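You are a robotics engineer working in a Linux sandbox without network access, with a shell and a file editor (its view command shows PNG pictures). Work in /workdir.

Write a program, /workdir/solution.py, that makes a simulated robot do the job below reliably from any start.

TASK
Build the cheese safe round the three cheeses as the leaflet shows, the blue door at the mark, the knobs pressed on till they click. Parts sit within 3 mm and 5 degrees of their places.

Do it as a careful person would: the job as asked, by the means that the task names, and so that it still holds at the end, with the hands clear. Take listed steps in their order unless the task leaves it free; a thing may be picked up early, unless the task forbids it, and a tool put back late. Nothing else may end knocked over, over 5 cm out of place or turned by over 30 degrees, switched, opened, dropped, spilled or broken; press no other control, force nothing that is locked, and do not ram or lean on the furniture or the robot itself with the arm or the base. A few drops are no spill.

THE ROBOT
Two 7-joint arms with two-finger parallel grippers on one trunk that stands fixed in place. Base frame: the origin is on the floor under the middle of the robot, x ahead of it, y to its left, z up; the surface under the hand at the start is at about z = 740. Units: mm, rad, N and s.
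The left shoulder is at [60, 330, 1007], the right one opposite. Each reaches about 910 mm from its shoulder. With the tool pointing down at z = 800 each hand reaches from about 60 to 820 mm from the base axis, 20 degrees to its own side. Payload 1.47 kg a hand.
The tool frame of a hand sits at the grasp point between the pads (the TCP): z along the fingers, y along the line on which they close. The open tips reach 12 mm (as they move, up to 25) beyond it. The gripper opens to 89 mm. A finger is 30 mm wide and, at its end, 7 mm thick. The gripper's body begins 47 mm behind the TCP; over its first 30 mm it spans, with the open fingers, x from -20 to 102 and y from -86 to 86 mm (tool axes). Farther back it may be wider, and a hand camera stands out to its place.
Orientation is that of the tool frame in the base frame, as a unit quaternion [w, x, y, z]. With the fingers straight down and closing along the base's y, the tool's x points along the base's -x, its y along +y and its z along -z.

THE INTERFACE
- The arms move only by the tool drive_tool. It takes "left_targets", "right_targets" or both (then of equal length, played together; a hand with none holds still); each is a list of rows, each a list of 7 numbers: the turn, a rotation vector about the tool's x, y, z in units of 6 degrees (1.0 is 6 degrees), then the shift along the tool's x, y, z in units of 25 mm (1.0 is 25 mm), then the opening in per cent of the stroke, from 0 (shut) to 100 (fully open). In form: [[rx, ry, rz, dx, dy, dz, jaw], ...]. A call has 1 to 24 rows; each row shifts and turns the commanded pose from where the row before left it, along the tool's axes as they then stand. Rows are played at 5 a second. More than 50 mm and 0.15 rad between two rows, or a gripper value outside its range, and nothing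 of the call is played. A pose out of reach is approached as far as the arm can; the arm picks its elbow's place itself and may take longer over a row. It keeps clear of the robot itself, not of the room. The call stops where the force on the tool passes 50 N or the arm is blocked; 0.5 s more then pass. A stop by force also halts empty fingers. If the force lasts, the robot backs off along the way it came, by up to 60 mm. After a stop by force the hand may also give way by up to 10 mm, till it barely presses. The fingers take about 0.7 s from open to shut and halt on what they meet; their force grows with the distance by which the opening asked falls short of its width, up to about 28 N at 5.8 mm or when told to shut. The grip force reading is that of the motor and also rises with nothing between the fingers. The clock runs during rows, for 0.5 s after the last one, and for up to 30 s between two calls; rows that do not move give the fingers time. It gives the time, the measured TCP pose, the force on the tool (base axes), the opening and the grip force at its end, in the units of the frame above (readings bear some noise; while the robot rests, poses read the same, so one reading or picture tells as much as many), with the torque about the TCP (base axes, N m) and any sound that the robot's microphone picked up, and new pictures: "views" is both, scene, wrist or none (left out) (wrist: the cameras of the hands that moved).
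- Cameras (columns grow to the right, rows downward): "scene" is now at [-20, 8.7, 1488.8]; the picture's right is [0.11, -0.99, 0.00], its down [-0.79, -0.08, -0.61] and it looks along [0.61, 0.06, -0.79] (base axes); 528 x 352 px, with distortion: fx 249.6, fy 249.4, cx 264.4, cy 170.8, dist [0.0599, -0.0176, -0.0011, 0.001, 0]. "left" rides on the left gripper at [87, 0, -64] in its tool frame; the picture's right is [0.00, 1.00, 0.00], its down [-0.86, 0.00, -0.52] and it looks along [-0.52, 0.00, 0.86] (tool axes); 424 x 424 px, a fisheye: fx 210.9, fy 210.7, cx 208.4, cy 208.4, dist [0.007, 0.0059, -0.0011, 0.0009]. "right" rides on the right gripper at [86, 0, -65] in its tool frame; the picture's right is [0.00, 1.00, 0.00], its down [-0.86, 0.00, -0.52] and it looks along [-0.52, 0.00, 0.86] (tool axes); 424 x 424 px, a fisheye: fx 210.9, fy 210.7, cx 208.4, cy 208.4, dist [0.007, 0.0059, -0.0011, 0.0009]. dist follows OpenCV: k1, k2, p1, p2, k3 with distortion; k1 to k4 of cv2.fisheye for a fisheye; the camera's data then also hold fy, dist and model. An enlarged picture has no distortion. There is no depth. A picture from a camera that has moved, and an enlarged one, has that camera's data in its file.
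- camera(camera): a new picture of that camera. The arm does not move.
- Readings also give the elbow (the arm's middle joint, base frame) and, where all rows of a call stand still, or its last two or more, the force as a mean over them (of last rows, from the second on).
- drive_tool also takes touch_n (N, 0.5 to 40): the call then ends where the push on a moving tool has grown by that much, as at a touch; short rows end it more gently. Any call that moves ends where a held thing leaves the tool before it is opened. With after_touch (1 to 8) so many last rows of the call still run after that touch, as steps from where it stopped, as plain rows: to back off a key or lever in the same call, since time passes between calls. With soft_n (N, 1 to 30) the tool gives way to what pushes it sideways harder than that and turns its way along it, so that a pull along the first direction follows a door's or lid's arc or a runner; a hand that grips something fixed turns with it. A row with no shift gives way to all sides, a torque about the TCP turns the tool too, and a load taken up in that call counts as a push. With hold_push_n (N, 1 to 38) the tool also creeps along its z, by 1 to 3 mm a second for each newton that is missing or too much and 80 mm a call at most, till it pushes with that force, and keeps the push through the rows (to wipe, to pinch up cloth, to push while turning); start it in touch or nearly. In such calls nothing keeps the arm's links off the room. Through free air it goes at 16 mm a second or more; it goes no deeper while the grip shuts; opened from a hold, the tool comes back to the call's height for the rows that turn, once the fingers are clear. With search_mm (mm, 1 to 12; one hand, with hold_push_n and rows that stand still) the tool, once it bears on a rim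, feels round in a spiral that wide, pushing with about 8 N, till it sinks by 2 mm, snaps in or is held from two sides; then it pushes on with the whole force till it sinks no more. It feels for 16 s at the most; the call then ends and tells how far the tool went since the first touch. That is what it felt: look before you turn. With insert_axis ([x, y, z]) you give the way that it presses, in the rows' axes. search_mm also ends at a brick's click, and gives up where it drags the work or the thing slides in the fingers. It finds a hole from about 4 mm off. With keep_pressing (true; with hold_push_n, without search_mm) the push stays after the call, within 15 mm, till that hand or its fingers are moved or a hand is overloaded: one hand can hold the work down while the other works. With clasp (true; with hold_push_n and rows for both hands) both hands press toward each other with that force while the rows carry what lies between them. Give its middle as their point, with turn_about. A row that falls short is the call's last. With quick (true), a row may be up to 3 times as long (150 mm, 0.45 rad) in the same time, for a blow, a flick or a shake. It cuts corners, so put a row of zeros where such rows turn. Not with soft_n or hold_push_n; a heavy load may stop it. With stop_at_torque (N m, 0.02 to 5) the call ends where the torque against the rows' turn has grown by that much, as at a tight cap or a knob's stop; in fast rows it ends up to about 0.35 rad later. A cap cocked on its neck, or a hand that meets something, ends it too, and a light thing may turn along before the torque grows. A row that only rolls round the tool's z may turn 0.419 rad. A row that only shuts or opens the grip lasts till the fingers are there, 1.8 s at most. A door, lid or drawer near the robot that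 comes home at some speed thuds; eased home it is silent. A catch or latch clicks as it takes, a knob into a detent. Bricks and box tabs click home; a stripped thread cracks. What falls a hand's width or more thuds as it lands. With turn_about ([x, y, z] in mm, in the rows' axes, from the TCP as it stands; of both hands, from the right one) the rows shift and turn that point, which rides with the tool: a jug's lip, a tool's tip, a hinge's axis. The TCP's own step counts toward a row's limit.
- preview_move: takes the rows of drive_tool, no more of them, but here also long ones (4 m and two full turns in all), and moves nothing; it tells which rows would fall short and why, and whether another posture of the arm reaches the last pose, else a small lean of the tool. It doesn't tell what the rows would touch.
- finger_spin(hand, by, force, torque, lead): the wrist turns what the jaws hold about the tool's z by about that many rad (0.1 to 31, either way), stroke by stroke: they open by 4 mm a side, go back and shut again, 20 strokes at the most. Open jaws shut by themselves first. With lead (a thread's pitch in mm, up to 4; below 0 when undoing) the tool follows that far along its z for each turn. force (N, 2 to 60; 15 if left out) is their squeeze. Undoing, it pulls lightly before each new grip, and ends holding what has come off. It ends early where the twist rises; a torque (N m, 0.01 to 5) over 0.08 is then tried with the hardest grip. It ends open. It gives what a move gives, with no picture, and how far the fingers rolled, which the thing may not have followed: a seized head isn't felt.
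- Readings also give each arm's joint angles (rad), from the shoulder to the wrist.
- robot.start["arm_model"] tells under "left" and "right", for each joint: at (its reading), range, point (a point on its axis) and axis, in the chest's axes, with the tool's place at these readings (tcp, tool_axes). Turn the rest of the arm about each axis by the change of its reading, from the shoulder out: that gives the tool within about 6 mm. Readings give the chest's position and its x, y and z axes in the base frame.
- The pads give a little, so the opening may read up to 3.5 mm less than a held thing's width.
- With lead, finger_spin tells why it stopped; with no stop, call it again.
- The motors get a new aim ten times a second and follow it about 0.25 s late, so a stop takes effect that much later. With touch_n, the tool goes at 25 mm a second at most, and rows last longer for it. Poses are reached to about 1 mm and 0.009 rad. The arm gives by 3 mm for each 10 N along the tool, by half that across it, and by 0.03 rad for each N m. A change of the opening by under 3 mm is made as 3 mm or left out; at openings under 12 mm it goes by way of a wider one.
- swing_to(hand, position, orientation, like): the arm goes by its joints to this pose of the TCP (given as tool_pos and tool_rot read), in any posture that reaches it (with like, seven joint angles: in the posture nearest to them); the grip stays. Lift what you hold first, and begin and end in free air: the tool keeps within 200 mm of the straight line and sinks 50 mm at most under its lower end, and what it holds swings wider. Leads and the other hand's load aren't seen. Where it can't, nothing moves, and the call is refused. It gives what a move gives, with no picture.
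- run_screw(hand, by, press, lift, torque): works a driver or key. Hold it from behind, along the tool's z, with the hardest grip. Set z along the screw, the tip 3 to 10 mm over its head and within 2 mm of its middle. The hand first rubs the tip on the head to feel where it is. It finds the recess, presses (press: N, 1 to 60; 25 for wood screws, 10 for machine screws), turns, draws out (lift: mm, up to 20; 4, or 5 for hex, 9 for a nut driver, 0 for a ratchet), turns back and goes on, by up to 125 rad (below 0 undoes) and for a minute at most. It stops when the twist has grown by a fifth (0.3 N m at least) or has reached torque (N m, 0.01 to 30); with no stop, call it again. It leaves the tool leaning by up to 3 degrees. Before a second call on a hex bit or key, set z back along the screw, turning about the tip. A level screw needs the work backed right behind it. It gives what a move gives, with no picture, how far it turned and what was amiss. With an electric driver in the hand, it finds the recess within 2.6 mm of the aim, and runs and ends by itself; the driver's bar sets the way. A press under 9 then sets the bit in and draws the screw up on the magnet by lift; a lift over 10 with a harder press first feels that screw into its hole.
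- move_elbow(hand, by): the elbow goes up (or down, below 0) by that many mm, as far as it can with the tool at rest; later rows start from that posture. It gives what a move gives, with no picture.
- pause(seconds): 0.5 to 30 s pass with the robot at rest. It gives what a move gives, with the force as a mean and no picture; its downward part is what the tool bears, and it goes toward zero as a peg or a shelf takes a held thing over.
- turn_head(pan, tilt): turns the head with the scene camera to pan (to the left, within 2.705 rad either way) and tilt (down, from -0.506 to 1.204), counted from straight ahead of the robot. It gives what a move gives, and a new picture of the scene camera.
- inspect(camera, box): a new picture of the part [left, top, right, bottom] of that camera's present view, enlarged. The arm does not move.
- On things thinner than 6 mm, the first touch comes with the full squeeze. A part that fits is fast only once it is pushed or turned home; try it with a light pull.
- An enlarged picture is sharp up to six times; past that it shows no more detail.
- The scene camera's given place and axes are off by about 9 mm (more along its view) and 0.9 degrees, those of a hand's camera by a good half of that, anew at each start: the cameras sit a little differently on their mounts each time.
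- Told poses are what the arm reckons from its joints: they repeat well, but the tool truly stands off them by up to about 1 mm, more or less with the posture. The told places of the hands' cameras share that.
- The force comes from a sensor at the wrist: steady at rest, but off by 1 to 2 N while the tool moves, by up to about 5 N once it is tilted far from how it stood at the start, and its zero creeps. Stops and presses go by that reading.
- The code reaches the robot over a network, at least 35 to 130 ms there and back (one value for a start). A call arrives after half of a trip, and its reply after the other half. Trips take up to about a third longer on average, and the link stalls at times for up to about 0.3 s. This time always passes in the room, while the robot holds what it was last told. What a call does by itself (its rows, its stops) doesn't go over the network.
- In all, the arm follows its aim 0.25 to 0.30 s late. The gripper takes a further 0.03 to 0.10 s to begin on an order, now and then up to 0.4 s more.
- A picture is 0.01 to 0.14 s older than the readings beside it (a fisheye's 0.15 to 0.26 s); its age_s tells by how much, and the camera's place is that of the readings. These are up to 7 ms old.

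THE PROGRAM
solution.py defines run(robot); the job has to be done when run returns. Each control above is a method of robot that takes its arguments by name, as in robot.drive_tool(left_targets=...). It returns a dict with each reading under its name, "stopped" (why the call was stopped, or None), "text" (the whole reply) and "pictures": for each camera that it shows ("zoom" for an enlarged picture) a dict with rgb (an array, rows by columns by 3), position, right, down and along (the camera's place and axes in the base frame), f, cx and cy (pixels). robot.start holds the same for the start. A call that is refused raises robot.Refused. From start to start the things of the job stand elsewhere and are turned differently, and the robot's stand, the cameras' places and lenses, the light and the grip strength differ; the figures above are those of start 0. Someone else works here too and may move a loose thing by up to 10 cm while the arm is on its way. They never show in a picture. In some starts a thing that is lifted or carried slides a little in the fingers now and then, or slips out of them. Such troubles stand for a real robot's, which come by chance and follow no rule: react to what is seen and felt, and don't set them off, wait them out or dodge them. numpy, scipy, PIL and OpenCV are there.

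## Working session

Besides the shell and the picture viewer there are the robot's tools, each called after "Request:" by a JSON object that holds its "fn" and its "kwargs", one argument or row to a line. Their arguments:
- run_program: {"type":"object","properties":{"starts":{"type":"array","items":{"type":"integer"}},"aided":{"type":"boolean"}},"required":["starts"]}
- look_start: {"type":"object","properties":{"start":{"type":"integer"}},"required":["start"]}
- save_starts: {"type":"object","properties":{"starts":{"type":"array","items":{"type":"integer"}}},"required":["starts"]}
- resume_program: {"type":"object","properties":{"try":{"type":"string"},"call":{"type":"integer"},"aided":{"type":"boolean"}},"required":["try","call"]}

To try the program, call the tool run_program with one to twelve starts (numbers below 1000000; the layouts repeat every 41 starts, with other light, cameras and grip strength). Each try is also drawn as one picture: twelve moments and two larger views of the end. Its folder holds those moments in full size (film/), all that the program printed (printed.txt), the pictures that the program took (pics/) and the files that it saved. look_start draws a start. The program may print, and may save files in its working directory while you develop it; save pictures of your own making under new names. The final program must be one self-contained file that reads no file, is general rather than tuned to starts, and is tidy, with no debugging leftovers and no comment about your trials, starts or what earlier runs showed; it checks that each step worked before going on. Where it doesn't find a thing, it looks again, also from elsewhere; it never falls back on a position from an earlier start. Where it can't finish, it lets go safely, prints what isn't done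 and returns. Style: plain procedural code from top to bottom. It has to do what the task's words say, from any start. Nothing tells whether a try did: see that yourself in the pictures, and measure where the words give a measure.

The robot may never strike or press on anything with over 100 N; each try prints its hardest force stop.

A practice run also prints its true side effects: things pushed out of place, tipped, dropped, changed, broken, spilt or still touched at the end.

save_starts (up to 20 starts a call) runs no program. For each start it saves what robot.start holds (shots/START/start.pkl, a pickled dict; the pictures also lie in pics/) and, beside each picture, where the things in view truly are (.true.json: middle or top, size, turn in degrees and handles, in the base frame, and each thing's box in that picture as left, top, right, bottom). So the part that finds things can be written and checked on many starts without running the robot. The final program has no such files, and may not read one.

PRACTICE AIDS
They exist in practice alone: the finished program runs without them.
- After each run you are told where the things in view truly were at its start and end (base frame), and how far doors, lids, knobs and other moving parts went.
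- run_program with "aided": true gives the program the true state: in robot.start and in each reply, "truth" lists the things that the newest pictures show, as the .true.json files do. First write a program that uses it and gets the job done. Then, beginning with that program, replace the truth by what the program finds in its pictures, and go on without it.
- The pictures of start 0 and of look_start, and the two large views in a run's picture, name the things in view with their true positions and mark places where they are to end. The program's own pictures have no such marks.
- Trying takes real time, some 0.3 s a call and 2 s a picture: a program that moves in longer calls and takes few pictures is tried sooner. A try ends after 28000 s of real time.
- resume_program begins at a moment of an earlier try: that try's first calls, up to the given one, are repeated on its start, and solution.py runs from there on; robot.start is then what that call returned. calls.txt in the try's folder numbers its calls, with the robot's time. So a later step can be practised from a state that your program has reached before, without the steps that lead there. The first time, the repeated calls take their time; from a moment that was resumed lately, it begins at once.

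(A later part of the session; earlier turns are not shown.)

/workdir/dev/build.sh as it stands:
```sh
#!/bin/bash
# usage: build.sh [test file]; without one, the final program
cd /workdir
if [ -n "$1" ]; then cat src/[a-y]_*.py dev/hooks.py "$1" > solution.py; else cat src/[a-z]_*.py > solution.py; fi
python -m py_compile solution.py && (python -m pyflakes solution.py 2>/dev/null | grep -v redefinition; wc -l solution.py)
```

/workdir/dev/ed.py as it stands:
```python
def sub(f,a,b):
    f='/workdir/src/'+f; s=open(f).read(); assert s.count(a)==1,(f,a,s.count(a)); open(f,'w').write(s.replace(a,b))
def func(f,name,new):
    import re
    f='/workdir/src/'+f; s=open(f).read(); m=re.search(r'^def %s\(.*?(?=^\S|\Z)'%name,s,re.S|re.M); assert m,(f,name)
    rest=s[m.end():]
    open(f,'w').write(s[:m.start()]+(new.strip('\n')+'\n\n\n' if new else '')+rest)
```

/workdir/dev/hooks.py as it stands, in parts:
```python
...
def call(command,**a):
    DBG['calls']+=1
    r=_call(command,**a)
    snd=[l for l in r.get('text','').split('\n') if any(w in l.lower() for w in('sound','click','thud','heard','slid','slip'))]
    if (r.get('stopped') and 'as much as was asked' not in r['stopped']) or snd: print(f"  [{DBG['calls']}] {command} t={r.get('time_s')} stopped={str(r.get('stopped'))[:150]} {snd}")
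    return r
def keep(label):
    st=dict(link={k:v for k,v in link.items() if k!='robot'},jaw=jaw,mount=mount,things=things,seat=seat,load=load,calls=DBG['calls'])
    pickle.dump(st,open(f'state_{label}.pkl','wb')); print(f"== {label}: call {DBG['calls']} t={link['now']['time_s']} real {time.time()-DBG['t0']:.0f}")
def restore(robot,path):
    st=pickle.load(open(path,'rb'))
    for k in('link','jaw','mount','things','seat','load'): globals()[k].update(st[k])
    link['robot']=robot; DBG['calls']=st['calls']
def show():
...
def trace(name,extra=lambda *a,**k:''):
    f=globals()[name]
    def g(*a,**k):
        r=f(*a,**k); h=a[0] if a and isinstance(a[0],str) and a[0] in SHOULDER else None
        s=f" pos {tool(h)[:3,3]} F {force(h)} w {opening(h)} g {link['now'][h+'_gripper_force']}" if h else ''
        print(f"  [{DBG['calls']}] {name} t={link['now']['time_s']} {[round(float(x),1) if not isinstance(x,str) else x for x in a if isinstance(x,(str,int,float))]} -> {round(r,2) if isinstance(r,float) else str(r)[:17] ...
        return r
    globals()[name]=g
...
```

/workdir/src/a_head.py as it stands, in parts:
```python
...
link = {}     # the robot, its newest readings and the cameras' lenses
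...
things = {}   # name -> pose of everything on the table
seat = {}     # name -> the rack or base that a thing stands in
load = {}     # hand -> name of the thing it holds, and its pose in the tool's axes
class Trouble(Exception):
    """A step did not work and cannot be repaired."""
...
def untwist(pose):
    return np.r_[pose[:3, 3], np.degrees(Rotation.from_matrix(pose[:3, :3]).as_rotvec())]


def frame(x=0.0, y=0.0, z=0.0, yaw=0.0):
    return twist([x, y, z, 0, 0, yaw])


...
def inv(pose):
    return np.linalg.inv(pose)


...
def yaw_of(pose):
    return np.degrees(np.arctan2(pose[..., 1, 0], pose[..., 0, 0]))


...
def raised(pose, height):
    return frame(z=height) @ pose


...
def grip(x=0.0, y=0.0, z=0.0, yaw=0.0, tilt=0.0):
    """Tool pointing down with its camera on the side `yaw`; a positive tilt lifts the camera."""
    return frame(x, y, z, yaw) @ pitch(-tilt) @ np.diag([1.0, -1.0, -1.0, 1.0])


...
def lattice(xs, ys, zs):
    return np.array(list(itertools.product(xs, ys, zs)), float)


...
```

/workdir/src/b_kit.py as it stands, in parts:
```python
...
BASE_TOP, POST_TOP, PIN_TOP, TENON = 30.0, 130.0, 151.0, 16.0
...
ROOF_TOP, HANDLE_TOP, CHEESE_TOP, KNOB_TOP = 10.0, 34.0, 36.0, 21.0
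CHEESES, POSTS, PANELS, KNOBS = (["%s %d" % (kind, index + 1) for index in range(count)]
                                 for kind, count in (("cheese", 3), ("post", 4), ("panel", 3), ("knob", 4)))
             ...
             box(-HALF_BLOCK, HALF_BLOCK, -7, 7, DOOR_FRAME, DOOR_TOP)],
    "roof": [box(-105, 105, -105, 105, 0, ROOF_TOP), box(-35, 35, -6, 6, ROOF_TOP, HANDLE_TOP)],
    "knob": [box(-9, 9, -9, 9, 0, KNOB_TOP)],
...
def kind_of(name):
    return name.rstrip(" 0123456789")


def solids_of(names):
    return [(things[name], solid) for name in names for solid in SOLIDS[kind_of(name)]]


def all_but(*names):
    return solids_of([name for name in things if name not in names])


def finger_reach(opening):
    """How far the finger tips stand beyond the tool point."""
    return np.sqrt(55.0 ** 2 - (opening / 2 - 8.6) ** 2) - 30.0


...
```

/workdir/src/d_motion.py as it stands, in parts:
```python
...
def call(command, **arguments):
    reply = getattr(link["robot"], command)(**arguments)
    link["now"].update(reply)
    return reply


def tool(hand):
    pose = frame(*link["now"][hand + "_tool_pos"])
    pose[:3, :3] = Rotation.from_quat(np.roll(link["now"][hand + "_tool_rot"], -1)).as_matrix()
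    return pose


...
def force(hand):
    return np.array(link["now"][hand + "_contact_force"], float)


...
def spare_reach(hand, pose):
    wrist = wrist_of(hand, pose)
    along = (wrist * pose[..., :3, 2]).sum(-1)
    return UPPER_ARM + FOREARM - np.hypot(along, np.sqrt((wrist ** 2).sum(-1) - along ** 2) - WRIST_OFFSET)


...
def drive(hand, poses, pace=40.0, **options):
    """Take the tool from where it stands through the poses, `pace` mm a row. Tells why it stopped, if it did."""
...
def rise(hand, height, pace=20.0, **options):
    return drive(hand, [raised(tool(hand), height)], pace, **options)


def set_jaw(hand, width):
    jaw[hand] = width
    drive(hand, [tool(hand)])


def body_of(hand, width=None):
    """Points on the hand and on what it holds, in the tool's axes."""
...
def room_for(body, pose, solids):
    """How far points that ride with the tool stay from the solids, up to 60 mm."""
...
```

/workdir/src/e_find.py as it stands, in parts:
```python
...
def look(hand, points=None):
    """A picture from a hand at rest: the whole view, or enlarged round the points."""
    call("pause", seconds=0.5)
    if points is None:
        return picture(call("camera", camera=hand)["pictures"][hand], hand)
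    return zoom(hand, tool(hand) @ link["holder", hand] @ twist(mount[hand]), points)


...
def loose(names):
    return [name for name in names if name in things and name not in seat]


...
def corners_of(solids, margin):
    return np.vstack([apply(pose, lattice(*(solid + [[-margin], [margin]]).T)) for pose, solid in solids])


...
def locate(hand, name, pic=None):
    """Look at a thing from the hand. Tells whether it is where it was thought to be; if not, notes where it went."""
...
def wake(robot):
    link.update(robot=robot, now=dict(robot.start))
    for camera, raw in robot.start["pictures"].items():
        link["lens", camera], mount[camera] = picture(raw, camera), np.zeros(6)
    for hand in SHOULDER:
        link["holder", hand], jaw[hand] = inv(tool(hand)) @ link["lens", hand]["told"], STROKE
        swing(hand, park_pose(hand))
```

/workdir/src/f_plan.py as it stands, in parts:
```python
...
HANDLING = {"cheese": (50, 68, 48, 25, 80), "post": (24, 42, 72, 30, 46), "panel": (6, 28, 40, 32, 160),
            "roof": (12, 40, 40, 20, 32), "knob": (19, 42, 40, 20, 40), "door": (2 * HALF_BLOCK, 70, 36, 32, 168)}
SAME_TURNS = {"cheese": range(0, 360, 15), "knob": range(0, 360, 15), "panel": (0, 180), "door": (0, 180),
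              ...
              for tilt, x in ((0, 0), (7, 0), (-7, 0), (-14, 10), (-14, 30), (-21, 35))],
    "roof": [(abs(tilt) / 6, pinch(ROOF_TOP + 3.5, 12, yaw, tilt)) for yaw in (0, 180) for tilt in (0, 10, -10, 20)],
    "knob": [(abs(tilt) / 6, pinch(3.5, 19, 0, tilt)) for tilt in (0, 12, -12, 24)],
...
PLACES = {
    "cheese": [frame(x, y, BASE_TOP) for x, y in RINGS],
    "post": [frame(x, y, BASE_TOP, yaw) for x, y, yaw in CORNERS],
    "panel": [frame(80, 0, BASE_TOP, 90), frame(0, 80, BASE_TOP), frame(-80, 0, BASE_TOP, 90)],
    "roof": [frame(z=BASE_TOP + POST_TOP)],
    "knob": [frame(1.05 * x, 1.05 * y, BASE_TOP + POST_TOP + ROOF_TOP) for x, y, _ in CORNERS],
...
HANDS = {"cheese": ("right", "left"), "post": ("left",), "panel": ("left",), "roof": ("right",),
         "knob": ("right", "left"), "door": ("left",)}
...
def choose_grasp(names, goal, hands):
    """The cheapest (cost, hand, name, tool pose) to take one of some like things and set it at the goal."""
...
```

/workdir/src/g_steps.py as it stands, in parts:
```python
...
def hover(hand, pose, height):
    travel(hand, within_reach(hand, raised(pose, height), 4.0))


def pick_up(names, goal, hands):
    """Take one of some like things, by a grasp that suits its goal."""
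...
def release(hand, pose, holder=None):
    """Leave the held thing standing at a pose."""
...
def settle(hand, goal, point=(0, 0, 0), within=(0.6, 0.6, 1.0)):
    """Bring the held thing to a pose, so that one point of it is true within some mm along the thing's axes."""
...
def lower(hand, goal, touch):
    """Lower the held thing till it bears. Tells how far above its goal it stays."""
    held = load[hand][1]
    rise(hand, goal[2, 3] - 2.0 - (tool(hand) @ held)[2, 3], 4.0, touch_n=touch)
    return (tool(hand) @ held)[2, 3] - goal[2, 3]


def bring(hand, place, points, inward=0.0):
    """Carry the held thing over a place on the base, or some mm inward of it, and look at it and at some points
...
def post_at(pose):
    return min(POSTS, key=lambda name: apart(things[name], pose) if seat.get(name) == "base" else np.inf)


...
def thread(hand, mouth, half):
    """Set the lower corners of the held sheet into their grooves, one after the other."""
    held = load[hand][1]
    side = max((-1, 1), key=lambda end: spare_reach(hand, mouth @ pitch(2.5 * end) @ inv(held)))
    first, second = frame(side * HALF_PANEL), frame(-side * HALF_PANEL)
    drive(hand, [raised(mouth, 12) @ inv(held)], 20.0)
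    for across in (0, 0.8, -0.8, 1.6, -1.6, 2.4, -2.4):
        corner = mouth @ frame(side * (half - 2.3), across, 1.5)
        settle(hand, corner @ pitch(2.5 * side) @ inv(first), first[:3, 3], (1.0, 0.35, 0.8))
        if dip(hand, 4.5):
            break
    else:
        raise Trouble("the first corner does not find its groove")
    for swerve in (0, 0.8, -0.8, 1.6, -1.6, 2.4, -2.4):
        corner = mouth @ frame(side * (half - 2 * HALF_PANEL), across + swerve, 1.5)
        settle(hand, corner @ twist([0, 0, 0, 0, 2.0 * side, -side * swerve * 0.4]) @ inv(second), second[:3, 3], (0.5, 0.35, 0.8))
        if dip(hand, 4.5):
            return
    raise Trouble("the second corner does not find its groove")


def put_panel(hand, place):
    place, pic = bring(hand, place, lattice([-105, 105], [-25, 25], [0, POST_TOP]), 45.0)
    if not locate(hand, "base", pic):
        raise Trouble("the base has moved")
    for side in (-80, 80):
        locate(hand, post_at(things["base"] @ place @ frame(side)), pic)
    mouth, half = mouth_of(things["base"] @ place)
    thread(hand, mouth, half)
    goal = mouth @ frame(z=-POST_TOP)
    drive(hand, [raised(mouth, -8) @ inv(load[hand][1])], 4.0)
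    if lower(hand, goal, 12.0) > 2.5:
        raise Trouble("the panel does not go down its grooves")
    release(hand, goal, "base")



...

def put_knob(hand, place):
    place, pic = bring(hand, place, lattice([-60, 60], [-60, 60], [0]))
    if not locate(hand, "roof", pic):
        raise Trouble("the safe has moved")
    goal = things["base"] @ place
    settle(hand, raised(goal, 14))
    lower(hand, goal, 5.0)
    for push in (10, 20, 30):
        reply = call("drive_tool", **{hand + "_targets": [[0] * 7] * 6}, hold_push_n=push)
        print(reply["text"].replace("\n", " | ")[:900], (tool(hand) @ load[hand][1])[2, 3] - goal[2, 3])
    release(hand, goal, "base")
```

View /workdir/runs/016_start1/film.png

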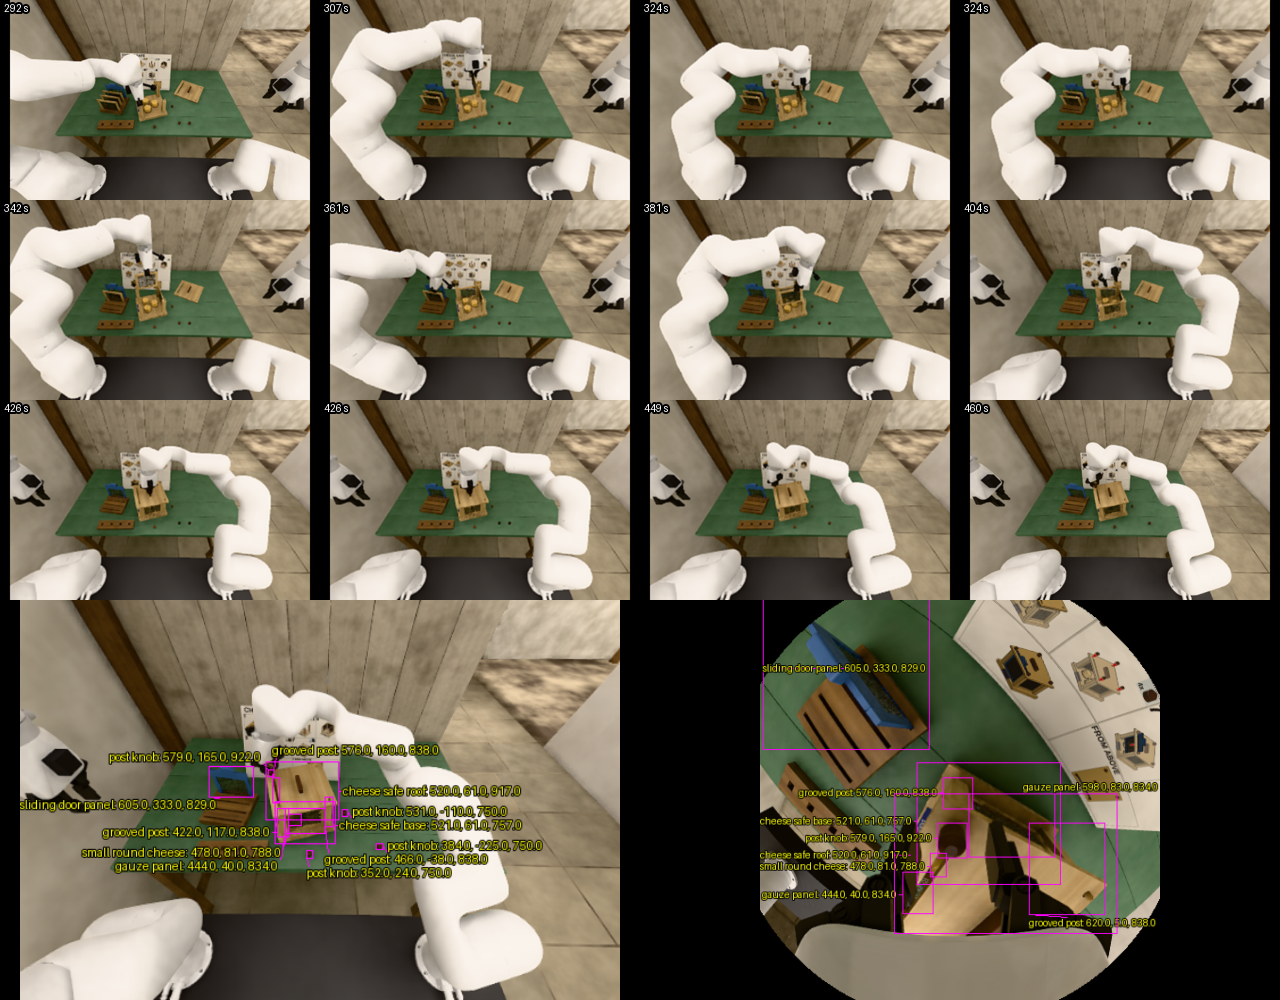

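```bash
cd /workdir && sed -i 's/box(-35, 35, -6, 6, ROOF_TOP, HANDLE_TOP)/box(-35, 35, -7, 7, ROOF_TOP, HANDLE_TOP)/' src/b_kit.py && sed -i 's/"roof": (12, 40/"roof": (14, 40/; s/pinch(ROOF_TOP + 3.5, 12,/pinch(ROOF_TOP + 3.5, 14,/' src/f_plan.py && cat > dev/r5.py <<'EOF'
def run(robot):
    restore(robot,'/workdir/runs/016_start1/state_knob1.pkl')
    h='right'; k=[n for n in KNOBS if n in seat][0]
    set_jaw(h,0.0)
    g=grip(*things[k][:3,3],yaw_of(tool(h)))
    g=raised(g,KNOB_TOP+finger_reach(0)+5); print('spare',spare_reach(h,g))
    drive(h,[raised(g,10),g],15.)
    look(h,corners_of(solids_of([k]),10))
    rise(h,-10,1.0,touch_n=2.0); z0=tool(h)[2,3]; print('touch',z0-finger_reach(0)-things[k][2,3],force(h))
    for i in range(11):
        r=call('drive_tool',right_targets=[[0,0,0,0,0,1/25,0]])
        print(i,tool(h)[:3,3],force(h),r['sound'],r['stopped'])
    rise(h,20)
    rise(h,-22,1.0,touch_n=2.0); z0=tool(h)[2,3]; print('touch',z0-finger_reach(0)-things[k][2,3],force(h))
    rise(h,40); set_jaw(h,42.)
    look(h,corners_of(solids_of([k]),10))
EOF
dev/build.sh dev/r5.py
```

```text
1363 solution.py
```

Request:
{"fn": "resume_program", "kwargs": {
  "try": "016_start1",
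  "call": 298
}}

```text
start 1: the program crashed; ended at 465 s after 6 calls; force stops 0; side effects: cs knob is still touched; picture: runs/017_start1/film.png
truly, at the start (base frame, mm): cheese safe base middle [583.0, 57.0, 757.0], turned -172.0 degrees; small round cheese middle [394.0, -62.0, 758.0], turned -5.0 degrees; small round cheese middle [481.0, -224.0, 758.0], turned -90.0 degrees; small round cheese middle [423.0, -344.0, 758.0], turned 95.0 degrees; grooved post middle [360.0, 379.0, 831.0], turned -89.0 degrees; grooved post middle [361.0, 319.0, 831.0], turned -89.0 degrees; grooved post middle [362.0, 259.0, 831.0], turned 91.0 degrees; grooved post middle [363.0, 199.0, 831.0], turned 1.0 degrees; gauze panel middle [479.0, 353.0, 810.0], turned -99.0 degrees; gauze panel middle [520.0, 346.0, 810.0], turned -99.0 degrees; gauze panel middle [562.0, 340.0, 810.0], turned -99.0 degrees; sliding door panel middle [605.0, 333.0, 829.0], turned -99.0 degrees; cheese safe roof middle [711.0, -273.0, 757.0], turned 153.0 degrees; post knob middle [352.0, 24.0, 750.0], turned 150.0 degrees; post knob middle [390.0, 124.0, 750.0], turned 153.0 degrees; post knob middle [412.0, 36.0, 750.0], turned -169.0 degrees
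truly, at the end (base frame, mm): cheese safe base middle [521.0, 61.0, 757.0], turned -164.0 degrees; small round cheese middle [530.0, 32.0, 788.0], turned -4.0 degrees; small round cheese middle [547.0, 101.0, 788.0], turned -89.0 degrees; small round cheese middle [478.0, 81.0, 788.0], turned 35.0 degrees; grooved post middle [620.0, 6.0, 837.0], turned 106.0 degrees; grooved post middle [576.0, 160.0, 837.0], turned -164.0 degrees; grooved post middle [422.0, 117.0, 837.0], turned -74.0 degrees; grooved post middle [465.0, -38.0, 837.0], turned 16.0 degrees; gauze panel middle [543.0, -16.0, 834.0], turned 16.0 degrees; gauze panel middle [598.0, 83.0, 834.0], turned 106.0 degrees; gauze panel middle [444.0, 40.0, 834.0], turned -74.0 degrees; sliding door panel middle [605.0, 333.0, 829.0], turned -99.0 degrees; cheese safe roof middle [520.0, 61.0, 917.0], turned -164.0 degrees; post knob middle [352.0, 24.0, 750.0], turned 150.0 degrees; post knob middle [579.0, 165.0, 922.0], turned -167.0 degrees; post knob middle [384.0, -225.0, 750.0], turned 176.0 degrees
  [299] set_jaw t=459.6 ['right', 0.0] ->  pos [581.7 166.  957.4] F [ 0.3 -0.1  6. ] w 0.0 g 19.1 
spare -22.258893683423253
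  [300] drive_tool t=461.0 stopped=stopped in row 3 (right hand): the held thing left the tool; the commanded pose is now the measured one []
touch 22.27652441163218 [-0.1  0.1 -0.1]
Traceback (most recent call last):
  File "solution.py", line 1359, in run
    print(i,tool(h)[:3,3],force(h),r['sound'],r['stopped'])
                                   ~^^^^^^^^^
KeyError: 'sound'
```

```bash
cd /workdir && cat > dev/r5.py <<'EOF'
def run(robot):
    restore(robot,'/workdir/runs/016_start1/state_knob1.pkl')
    h='right'; k=[n for n in KNOBS if n in seat][0]
    g=tool(h); g[:3,3]=raised(things[k],KNOB_TOP)[:3,3]; g=g@frame(z=-finger_reach(0))
    drive(h,[raised(g,12)]); set_jaw(h,0.0); print('spare',spare_reach(h,g))
    look(h,corners_of(solids_of([k]),10))
    rise(h,-14,1.0,touch_n=2.0); print('touch',tool(h)[:3,3]-g[:3,3],force(h))
    d=tool(h)[:3,:3].T@[0,0,-1/25]
    for i in range(12):
        r=call('drive_tool',right_targets=[[0,0,0,*d.tolist(),0]])
        print(i,tool(h)[:3,3]-g[:3,3],force(h),r.get('sound'),r['stopped'],[l for l in r['text'].split('\n') if not l.startswith(('left','right','chest','time'))])
        if force(h)[2]>36: break
    rise(h,12)
    rise(h,-15,1.0,touch_n=2.0); print('touch',tool(h)[:3,3]-g[:3,3],force(h))
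    rise(h,30); set_jaw(h,42.)
    look(h,corners_of(solids_of([k]),10))
EOF
dev/build.sh dev/r5.py
```

```text
1363 solution.py
```

Request:
{"fn": "resume_program", "kwargs": {
  "try": "016_start1",
  "call": 298
}}

```text
start 1: the program ran to its end; ended at 480 s after 23 calls; force stops 0; side effects: none; picture: runs/018_start1/film.png
truly, at the start (base frame, mm): cheese safe base middle [583.0, 57.0, 757.0], turned -172.0 degrees; small round cheese middle [394.0, -62.0, 758.0], turned -5.0 degrees; small round cheese middle [481.0, -224.0, 758.0], turned -90.0 degrees; small round cheese middle [423.0, -344.0, 758.0], turned 95.0 degrees; grooved post middle [360.0, 379.0, 831.0], turned -89.0 degrees; grooved post middle [361.0, 319.0, 831.0], turned -89.0 degrees; grooved post middle [362.0, 259.0, 831.0], turned 91.0 degrees; grooved post middle [363.0, 199.0, 831.0], turned 1.0 degrees; gauze panel middle [479.0, 353.0, 810.0], turned -99.0 degrees; gauze panel middle [520.0, 346.0, 810.0], turned -99.0 degrees; gauze panel middle [562.0, 340.0, 810.0], turned -99.0 degrees; sliding door panel middle [605.0, 333.0, 829.0], turned -99.0 degrees; cheese safe roof middle [711.0, -273.0, 757.0], turned 153.0 degrees; post knob middle [352.0, 24.0, 750.0], turned 150.0 degrees; post knob middle [390.0, 124.0, 750.0], turned 153.0 degrees; post knob middle [412.0, 36.0, 750.0], turned -169.0 degrees
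truly, at the end (base frame, mm): cheese safe base middle [521.0, 61.0, 757.0], turned -164.0 degrees; small round cheese middle [547.0, 101.0, 788.0], turned -89.0 degrees; small round cheese middle [478.0, 81.0, 788.0], turned 35.0 degrees; grooved post middle [620.0, 6.0, 837.0], turned 106.0 degrees; grooved post middle [577.0, 160.0, 838.0], turned -164.0 degrees; grooved post middle [422.0, 117.0, 837.0], turned -74.0 degrees; grooved post middle [465.0, -38.0, 838.0], turned 16.0 degrees; gauze panel middle [543.0, -16.0, 834.0], turned 16.0 degrees; gauze panel middle [598.0, 83.0, 834.0], turned 106.0 degrees; gauze panel middle [444.0, 40.0, 834.0], turned -74.0 degrees; sliding door panel middle [605.0, 333.0, 829.0], turned -99.0 degrees; cheese safe roof middle [521.0, 61.0, 917.0], turned -164.0 degrees; post knob middle [352.0, 24.0, 750.0], turned 150.0 degrees; post knob middle [579.0, 166.0, 922.0], turned -172.0 degrees; post knob middle [384.0, -225.0, 750.0], turned 176.0 degrees; post knob middle [531.0, -110.0, 750.0], turned 51.0 degrees
  [300] set_jaw t=460.4 ['right', 0.0] ->  pos [575.9 160.4 967.5] F [ 0.2  0.  -0.2] w 0.0 g 20.6 
spare 39.44907039721784
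touch [0.58 0.48 1.64] [ 0.2 -0.4  0.4]
0 [0.58 0.48 1.54] [ 0.1 -0.1  1.7] None None ['head pan, tilt: [0.0, 0.848]']
1 [0.58 0.48 1.34] [ 0.2 -0.4  3.2] None None ['head pan, tilt: [0.0, 0.848]']
2 [0.68 0.58 1.24] [ 0.1 -0.5  4.5] None None ['head pan, tilt: [0.0, 0.848]']
3 [0.78 0.78 1.24] [-0.2 -0.8  5.6] None None ['head pan, tilt: [0.0, 0.848]']
4 [0.98 0.98 1.14] [ 0.  -0.8  7. ] None None ['head pan, tilt: [0.0, 0.848]']
5 [1.08 0.68 1.14] [-0.5 -0.4  7.9] None None ['head pan, tilt: [0.0, 0.848]']
6 [1.28 1.28 1.04] [-0.6 -1.   9.1] None None ['head pan, tilt: [0.0, 0.848]']
7 [0.78 0.88 0.94] [ 0.1 -0.8  9.9] None None ['head pan, tilt: [0.0, 0.848]']
8 [0.98 0.88 0.94] [-0.5 -0.8 11.1] None None ['head pan, tilt: [0.0, 0.848]']
9 [0.98 0.78 0.94] [-0.5 -0.7 11.3] None None ['head pan, tilt: [0.0, 0.848]']
10 [1.28 0.78 0.64] [-0.9 -0.6 12. ] None None ['head pan, tilt: [0.0, 0.848]']
11 [1.28 1.48 0.44] [-0.4 -1.2 13.1] None None ['head pan, tilt: [0.0, 0.848]']
touch [0.98 0.88 1.64] [0.3 0.  1.2]
  [319] set_jaw t=478.5 ['right', 42.0] ->  pos [576.3 160.9 986. ] F [ 0.2  0.  -0.3] w 41.6 g 0.1
```

```bash
cd /workdir && sed -i 's|\[0,0,-1/25\]|[0,0,-2/25]|; s/range(12)/range(20)/; s/    look(h,corners_of(solids_of(\[k\]),10))\n    rise(h,-14/    rise(h,-14/' dev/r5.py && sed -i "s/if force(h)\[2\]>36: break/if force(h)[2]>36 or r.get('sound'): break/; s/^    rise(h,12)/    print(r.keys()); rise(h,12); print(tool(h)[:3,3]-g[:3,3],force(h))/" dev/r5.py && dev/build.sh dev/r5.py
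```

```text
1363 solution.py
```

Request:
{"fn": "resume_program", "kwargs": {
  "try": "016_start1",
  "call": 298
}}

```text
start 1: the program ran to its end; ended at 483 s after 28 calls; force stops 0; side effects: none; picture: runs/019_start1/film.png
truly, at the start (base frame, mm): cheese safe base middle [583.0, 57.0, 757.0], turned -172.0 degrees; small round cheese middle [394.0, -62.0, 758.0], turned -5.0 degrees; small round cheese middle [481.0, -224.0, 758.0], turned -90.0 degrees; small round cheese middle [423.0, -344.0, 758.0], turned 95.0 degrees; grooved post middle [360.0, 379.0, 831.0], turned -89.0 degrees; grooved post middle [361.0, 319.0, 831.0], turned -89.0 degrees; grooved post middle [362.0, 259.0, 831.0], turned 91.0 degrees; grooved post middle [363.0, 199.0, 831.0], turned 1.0 degrees; gauze panel middle [479.0, 353.0, 810.0], turned -99.0 degrees; gauze panel middle [520.0, 346.0, 810.0], turned -99.0 degrees; gauze panel middle [562.0, 340.0, 810.0], turned -99.0 degrees; sliding door panel middle [605.0, 333.0, 829.0], turned -99.0 degrees; cheese safe roof middle [711.0, -273.0, 757.0], turned 153.0 degrees; post knob middle [352.0, 24.0, 750.0], turned 150.0 degrees; post knob middle [390.0, 124.0, 750.0], turned 153.0 degrees; post knob middle [412.0, 36.0, 750.0], turned -169.0 degrees
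truly, at the end (base frame, mm): cheese safe base middle [521.0, 61.0, 757.0], turned -164.0 degrees; small round cheese middle [547.0, 101.0, 788.0], turned -89.0 degrees; small round cheese middle [478.0, 81.0, 788.0], turned 35.0 degrees; grooved post middle [620.0, 6.0, 837.0], turned 106.0 degrees; grooved post middle [577.0, 160.0, 838.0], turned -164.0 degrees; grooved post middle [422.0, 117.0, 837.0], turned -74.0 degrees; grooved post middle [465.0, -38.0, 838.0], turned 16.0 degrees; gauze panel middle [543.0, -16.0, 834.0], turned 16.0 degrees; gauze panel middle [598.0, 83.0, 834.0], turned 105.0 degrees; gauze panel middle [444.0, 40.0, 834.0], turned -74.0 degrees; sliding door panel middle [605.0, 333.0, 829.0], turned -99.0 degrees; cheese safe roof middle [521.0, 61.0, 917.0], turned -164.0 degrees; post knob middle [352.0, 24.0, 750.0], turned 150.0 degrees; post knob middle [580.0, 166.0, 921.0], turned -172.0 degrees; post knob middle [384.0, -225.0, 750.0], turned 176.0 degrees; post knob middle [531.0, -110.0, 750.0], turned 51.0 degrees
  [300] set_jaw t=460.4 ['right', 0.0] ->  pos [575.9 160.4 967.5] F [ 0.2  0.  -0.2] w 0.0 g 20.6 
spare 39.44907039721784
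touch [0.58 0.48 1.64] [ 0.2 -0.4  0.4]
0 [0.68 0.48 1.44] [ 0.  -0.3  2.6] None None ['head pan, tilt: [0.0, 0.848]']
1 [0.78 0.68 1.24] [-0.1 -0.6  4.7] None None ['head pan, tilt: [0.0, 0.848]']
2 [1.18 1.28 1.34] [-0.1 -0.7  7.2] None None ['head pan, tilt: [0.0, 0.848]']
3 [1.48 1.28 1.24] [-0.6 -0.7  9.2] None None ['head pan, tilt: [0.0, 0.848]']
4 [0.98 1.18 1.04] [-0.4 -0.6 11.9] None None ['head pan, tilt: [0.0, 0.848]']
5 [1.48 1.08 0.44] [-0.7 -0.8 12.8] None None ['head pan, tilt: [0.0, 0.848]']
  [310] drive_tool t=470.4 stopped=None ['heard: snap']
6 [1.48 1.08 0.04] [-0.6 -0.9 15.2] None None ['head pan, tilt: [0.0, 0.848]', 'heard: snap']
7 [1.38 1.38 0.04] [-0.3 -1.  17.1] None None ['head pan, tilt: [0.0, 0.848]']
8 [ 1.68  1.88 -0.06] [-0.5 -1.4 19.5] None None ['head pan, tilt: [0.0, 0.848]']
9 [ 1.98  1.88 -0.06] [-0.9 -1.3 21.6] None None ['head pan, tilt: [0.0, 0.848]']
10 [ 2.18  1.98 -0.06] [-1.2 -1.4 23.7] None None ['head pan, tilt: [0.0, 0.848]']
11 [ 2.28  2.08 -0.06] [-0.8 -2.4 25.8] None None ['head pan, tilt: [0.0, 0.848]']
12 [ 2.38  2.48 -0.16] [-1.7 -2.5 28.4] None None ['head pan, tilt: [0.0, 0.848]']
13 [ 1.88  2.88 -0.16] [-1.7 -3.1 30.8] None None ['head pan, tilt: [0.0, 0.848]']
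14 [ 2.38  3.48 -0.16] [-1.6 -3.1 33.1] None None ['head pan, tilt: [0.0, 0.848]']
15 [ 2.48  3.28 -0.16] [-1.9 -3.1 35. ] None None ['head pan, tilt: [0.0, 0.848]']
16 [ 1.88  3.58 -0.16] [-1.5 -3.5 37.1] None None ['head pan, tilt: [0.0, 0.848]']
dict_keys(['stopped', 'text', 'time_s', 'left_tool_pos', 'left_tool_rot', 'left_contact_force', 'left_torque', 'left_gripper_width', 'left_gripper_force', 'left_joint angles', 'left_elbow', 'right_tool_pos', 'right_tool_rot', 'right_contact_force', 'right_torque', 'right_gripper_width', 'right_gripper_force', 'right_joint angles', 'right_elbow', "right joints allow a turn about the tool's z of", 'chest position', 'chest axes', 'head pan, tilt', 'pictures'])
[ 1.98  2.28 -0.06] [-1.1 -2.2 23.7]
touch [1.48 1.98 0.64] [-0.1  0.   2. ]
  [324] set_jaw t=482.2 ['right', 42.0] ->  pos [576.7 161.6 984.1] F [-0.1  0.2  0.2] w 41.6 g 0.0
```

```bash
cd /workdir
python - <<'EOF'
exec(open('/workdir/dev/ed.py').read())
sub('d_motion.py','''    link["now"].update(reply)
''','''    link["now"].update(reply)
    link["heard"] += " ".join(line for line in reply["text"].splitlines() if line.startswith("heard"))
''')
sub('e_find.py','now=dict(robot.start))','now=dict(robot.start), heard="")')
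func('g_steps.py','put_knob','''
def put_knob(hand, place):
    place, pic = bring(hand, place, lattice([-60, 60], [-60, 60], [0]))
    if not locate(hand, "roof", pic):
        raise Trouble("the safe has moved")
    goal = things["base"] @ place
    settle(hand, raised(goal, 14))
    if lower(hand, goal, 4.0) > 5:
        rise(hand, 15)
        raise Trouble("the knob does not go over its pin")
    press(hand, release(hand, goal, "base"))


def press(hand, name):
    """Press a knob with the shut finger tips till it clicks."""
    top = tool(hand)
    top[:3, 3] = raised(things[name], KNOB_TOP)[:3, 3]
    top = top @ frame(z=-finger_reach(0.0))
    drive(hand, [raised(top, 12)])
    set_jaw(hand, 0.0)
    link["heard"] = ""
    for push in (18.0, 26.0, 34.0):
        rise(hand, -60.0, 3.0, touch_n=push)
        drive(hand, [raised(top, 12)], 10.0)
        if "snap" in link["heard"] or "click" in link["heard"]:
            return
    raise Trouble("the knob does not click")


def put_door(hand, place):
    place, pic = bring(hand, place, lattice([-105, 105], [-30, 30], [POST_TOP]))
    if not locate(hand, "roof", pic):
        raise Trouble("the safe has moved")
    slot = things["base"] @ place @ frame(z=POST_TOP + ROOF_TOP)
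    drive(hand, [raised(slot, 12) @ inv(load[hand][1])], 20.0)
    thread(hand, slot, 73.5)
    slide_home(hand, *mouth_of(things["base"] @ place))
''')
func('g_steps.py','put_panel','''
def slide_home(hand, mouth, half):
    """Thread the held sheet into its grooves and slide it down to the base."""
    thread(hand, mouth, half)
    goal = mouth @ frame(z=-POST_TOP)
    drive(hand, [raised(mouth, -8) @ inv(load[hand][1])], 4.0)
    if lower(hand, goal, 12.0) > 2.5:
        raise Trouble("the %s does not go down its grooves" % kind_of(load[hand][0]))
    release(hand, goal, "base")


def put_panel(hand, place):
    place, pic = bring(hand, place, lattice([-105, 105], [-25, 25], [0, POST_TOP]), 45.0)
    if not locate(hand, "base", pic):
        raise Trouble("the base has moved")
    for side in (-80, 80):
        locate(hand, post_at(things["base"] @ place @ frame(side)), pic)
    mouth, half = mouth_of(things["base"] @ place)
    drive(hand, [raised(mouth, 12) @ inv(load[hand][1])], 20.0)
    slide_home(hand, mouth, half)
''')
sub('g_steps.py','''    drive(hand, [raised(mouth, 12) @ inv(held)], 20.0)
''','')
sub('g_steps.py','half - 2.3','half - 1.6')
sub('g_steps.py','(1.0, 0.35, 0.8)','(0.7, 0.35, 0.8)')
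EOF
sed -i "s/    link\['robot'\]=robot; DBG/    link.setdefault('heard',''); link['robot']=robot; DBG/" dev/hooks.py
cat >> dev/hooks.py <<'EOF'
trace('dip'); trace('press')
_mo=mouth_of
def mouth_of(g):
    m,h=_mo(g); print('  mouth',untwist(inv(g)@m),'half',round(h,2)); return m,h
EOF
cat > dev/r4.py <<'EOF'
def run(robot):
    restore(robot,'/workdir/runs/016_start1/state_knob1.pkl')
    press('right',[n for n in KNOBS if n in seat][0])
    for place in PLACES['knob'][1:]:
        h=pick_up(loose(KNOBS),things['base']@place,HANDS['knob']); put_knob(h,place); keep('knob%d'%sum(seat.get(n)=='base' for n in KNOBS))
    h=pick_up(['door'],things['base']@PLACES['door'][0],HANDS['door']); keep('doorheld'); put_door(h,PLACES['door'][0]); keep('door')
    locate(h,'door')
EOF
dev/build.sh dev/r4.py
```

```text
1390 solution.py
```

Request:
{"fn": "resume_program", "kwargs": {
  "try": "016_start1",
  "call": 298
}}

```text
start 1: the program crashed; ended at 469 s after 5 calls; force stops 1, the hardest at 50 N; side effects: cs roof is still touched; picture: runs/020_start1/film.png
truly, at the start (base frame, mm): cheese safe base middle [583.0, 57.0, 757.0], turned -172.0 degrees; small round cheese middle [394.0, -62.0, 758.0], turned -5.0 degrees; small round cheese middle [481.0, -224.0, 758.0], turned -90.0 degrees; small round cheese middle [423.0, -344.0, 758.0], turned 95.0 degrees; grooved post middle [360.0, 379.0, 831.0], turned -89.0 degrees; grooved post middle [361.0, 319.0, 831.0], turned -89.0 degrees; grooved post middle [362.0, 259.0, 831.0], turned 91.0 degrees; grooved post middle [363.0, 199.0, 831.0], turned 1.0 degrees; gauze panel middle [479.0, 353.0, 810.0], turned -99.0 degrees; gauze panel middle [520.0, 346.0, 810.0], turned -99.0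 degrees; gauze panel middle [562.0, 340.0, 810.0], turned -99.0 degrees; sliding door panel middle [605.0, 333.0, 829.0], turned -99.0 degrees; cheese safe roof middle [711.0, -273.0, 757.0], turned 153.0 degrees; post knob middle [352.0, 24.0, 750.0], turned 150.0 degrees; post knob middle [390.0, 124.0, 750.0], turned 153.0 degrees; post knob middle [412.0, 36.0, 750.0], turned -169.0 degrees
truly, at the end (base frame, mm): cheese safe base middle [521.0, 61.0, 757.0], turned -164.0 degrees; small round cheese middle [530.0, 32.0, 788.0], turned -4.0 degrees; small round cheese middle [547.0, 101.0, 788.0], turned -89.0 degrees; small round cheese middle [478.0, 81.0, 788.0], turned 35.0 degrees; grooved post middle [620.0, 6.0, 837.0], turned 106.0 degrees; grooved post middle [577.0, 160.0, 838.0], turned -164.0 degrees; grooved post middle [422.0, 117.0, 837.0], turned -74.0 degrees; grooved post middle [465.0, -38.0, 838.0], turned 16.0 degrees; gauze panel middle [543.0, -16.0, 834.0], turned 16.0 degrees; gauze panel middle [598.0, 83.0, 834.0], turned 106.0 degrees; gauze panel middle [444.0, 40.0, 834.0], turned -74.0 degrees; sliding door panel middle [605.0, 333.0, 829.0], turned -99.0 degrees; cheese safe roof middle [521.0, 61.0, 917.0], turned -164.0 degrees; post knob middle [352.0, 24.0, 750.0], turned 150.0 degrees; post knob middle [580.0, 165.0, 921.0], turned -172.0 degrees; post knob middle [384.0, -225.0, 750.0], turned 176.0 degrees
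  [300] set_jaw t=460.4 ['right', 0.0] ->  pos [575.9 160.4 967.5] F [ 0.2  0.  -0.2] w 0.0 g 20.6 
  [301] drive_tool t=463.2 stopped=stopped in row 12 (right hand): the force on the tool changed by as much as was asked; the commanded pose now lies on the row's line, as far along as  ['heard: snap']
  [302] press t=464.2 ['right', 'knob 2'] ->  pos [575.3 159.9 965.5] F [-0.2  0.1 -0.1] w 0.0 g 20.2 
  [303] drive_tool t=468.7 stopped=stopped in row 14 (right hand): the force on the tool passed its limit at 50 N (the readings are from after the stop); the commanded pose is now the m []
Traceback (most recent call last):
  File "solution.py", line 1388, in run
    h=pick_up(loose(KNOBS),things['base']@place,HANDS['knob']); put_knob(h,place); keep('knob%d'%sum(seat.get(n)=='base' for n in KNOBS))
  File "solution.py", line 1064, in pick_up
    hover(hand, things[name] @ grasp, max(above, 170) if name == "roof" else above)
    ~~~~~^^^^^^^^^^^^^^^^^^^^^^^^^^^^^^^^^^^^^^^^^^^^^^^^^^^^^^^^^^^^^^^^^^^^^^^^^^
  File "solution.py", line 1052, in hover
    travel(hand, within_reach(hand, raised(pose, height), 4.0))
    ~~~~~~^^^^^^^^^^^^^^^^^^^^^^^^^^^^^^^^^^^^^^^^^^^^^^^^^^^^^
  File "solution.py", line 642, in travel
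    raise Trouble("the %s hand was stopped on its way" % hand)
<run_path>.Trouble: the right hand was stopped on its way
```

View /workdir/runs/020_start1/film.png

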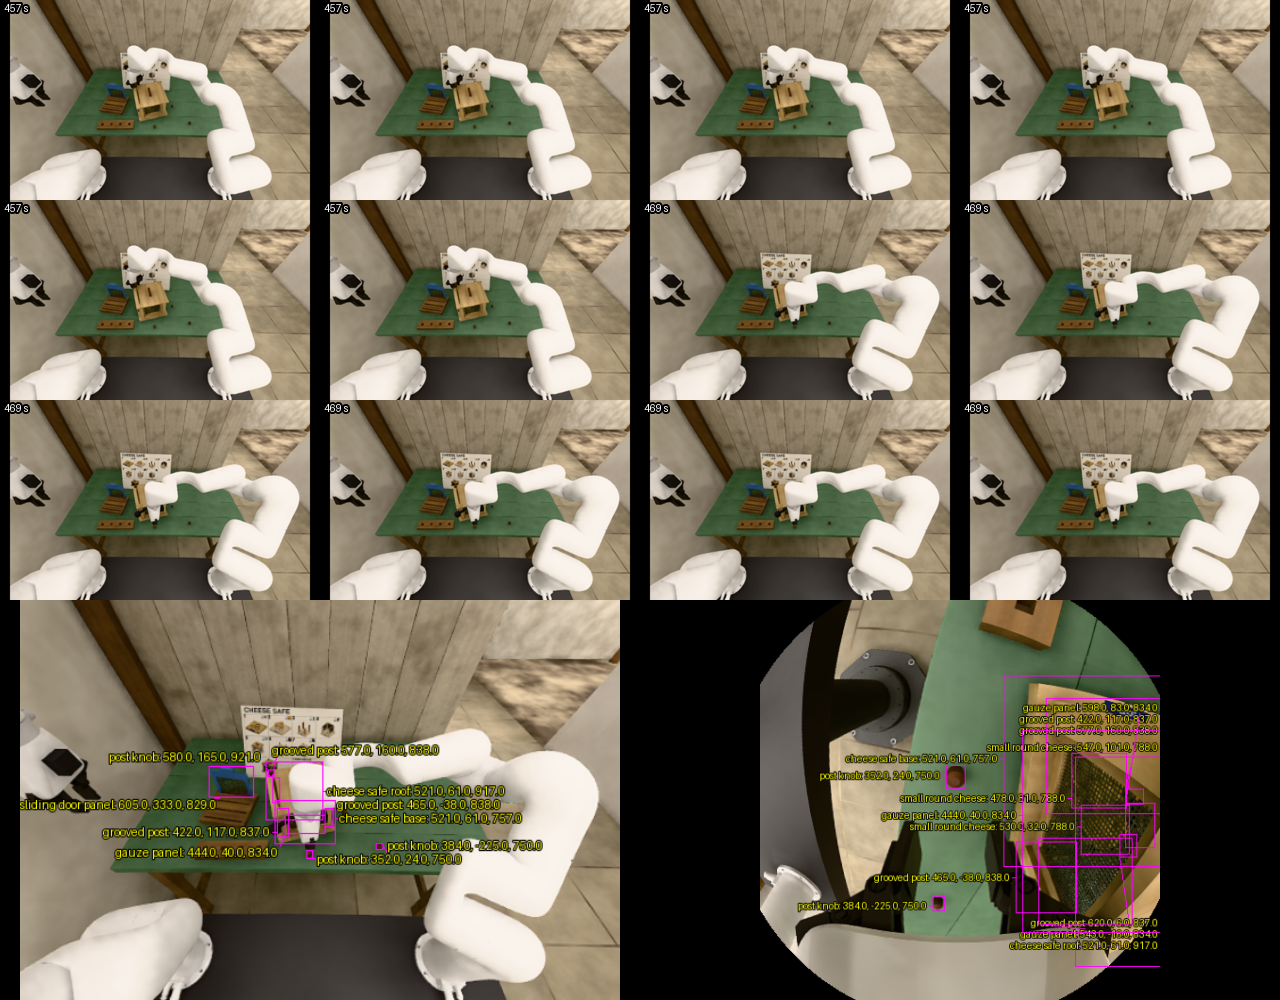

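```bash
cd /workdir && cat > dev/c.py <<'EOF'
exec(open('/workdir/dev/off.py').read())
st=pickle.load(open('/workdir/runs/016_start1/state_knob1.pkl','rb'))
for k in('link','jaw','mount','things','seat','load'): globals()[k].update(st[k])
link['now']['right_tool_pos']=[575.3,159.9,965.5]; link['now']['right_gripper_width']=0.0
print({n:things[n][:3,3] for n in KNOBS+['roof','base']})
c,h,n,pose=choose_grasp(loose(KNOBS),things['base']@PLACES['knob'][1],HANDS['knob']); print(c,h,n,pose)
def drive(hand,poses,*a,**k):
    b=body_of(hand); b2=body_of(hand,42)
    for p in poses: print(p[:3,3],round(yaw_of(p)),p[:3,2],round(room_for(b,p,all_but()),1),round(room_for(b2,p,all_but()),1),round(spare_reach(hand,p)))
try: hover(h,pose,40)
except Trouble as e: print(e)
EOF
python dev/c.py
```

```text
{'knob 1': array([351.,  24., 740.]), 'knob 2': array([579.14, 164.06, 910.  ]), 'knob 3': array([ 384., -224.,  740.]), 'knob 4': array([ 531., -111.,  740.]), 'roof': array([521.23,  61.17, 900.  ]), 'base': array([521.27,  60.32, 740.  ])}
4.630193932448339 right knob 1 [[ -0.26   0.97   0.   351.  ]
 [  0.97   0.26   0.    24.  ]
 [  0.     0.    -1.   768.49]
 [  0.     0.     0.     1.  ]]
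[575.3 159.9 985.5] 46 [ 0.15  0.15 -0.98] 27.8 31.2 30
[547.26 142.91 985.5 ] 53 [ 0.11  0.15 -0.98] 34.5 34.7 53
[519.22 125.92 985.5 ] 61 [ 0.08  0.14 -0.99] 49.1 38.2 75
[491.19 108.94 985.5 ] 68 [ 0.05  0.12 -0.99] 42.2 33.3 97
[463.15  91.95 985.5 ] 75 [ 0.03  0.1  -0.99] 37.6 29.7 118
[435.11  74.96 985.5 ] 83 [ 0.01  0.08 -1.  ] 48.5 36.2 139
[407.07  57.97 985.5 ] 90 [-0.    0.05 -1.  ] 50.5 51.1 161
[379.04  40.99 985.5 ] 98 [-0.    0.03 -1.  ] 58.8 52.8 183
[351.   24.  985.5] 105 [-0.  0. -1.] 60.0 60.0 205
[351.   24.  950.1] 105 [ 0.  0. -1.] 60.0 43.9 222
[351.   24.  914.7] 105 [ 0.  0. -1.] 45.2 36.7 237
[351.   24.  879.3] 105 [ 0.  0. -1.] 12.6 9.7 249
[351.    24.   843.89] 105 [ 0.  0. -1.] 8.8 0.3 258
[351.    24.   808.49] 105 [ 0.  0. -1.] 15.5 15.5 264
the right hand was stopped on its way
```

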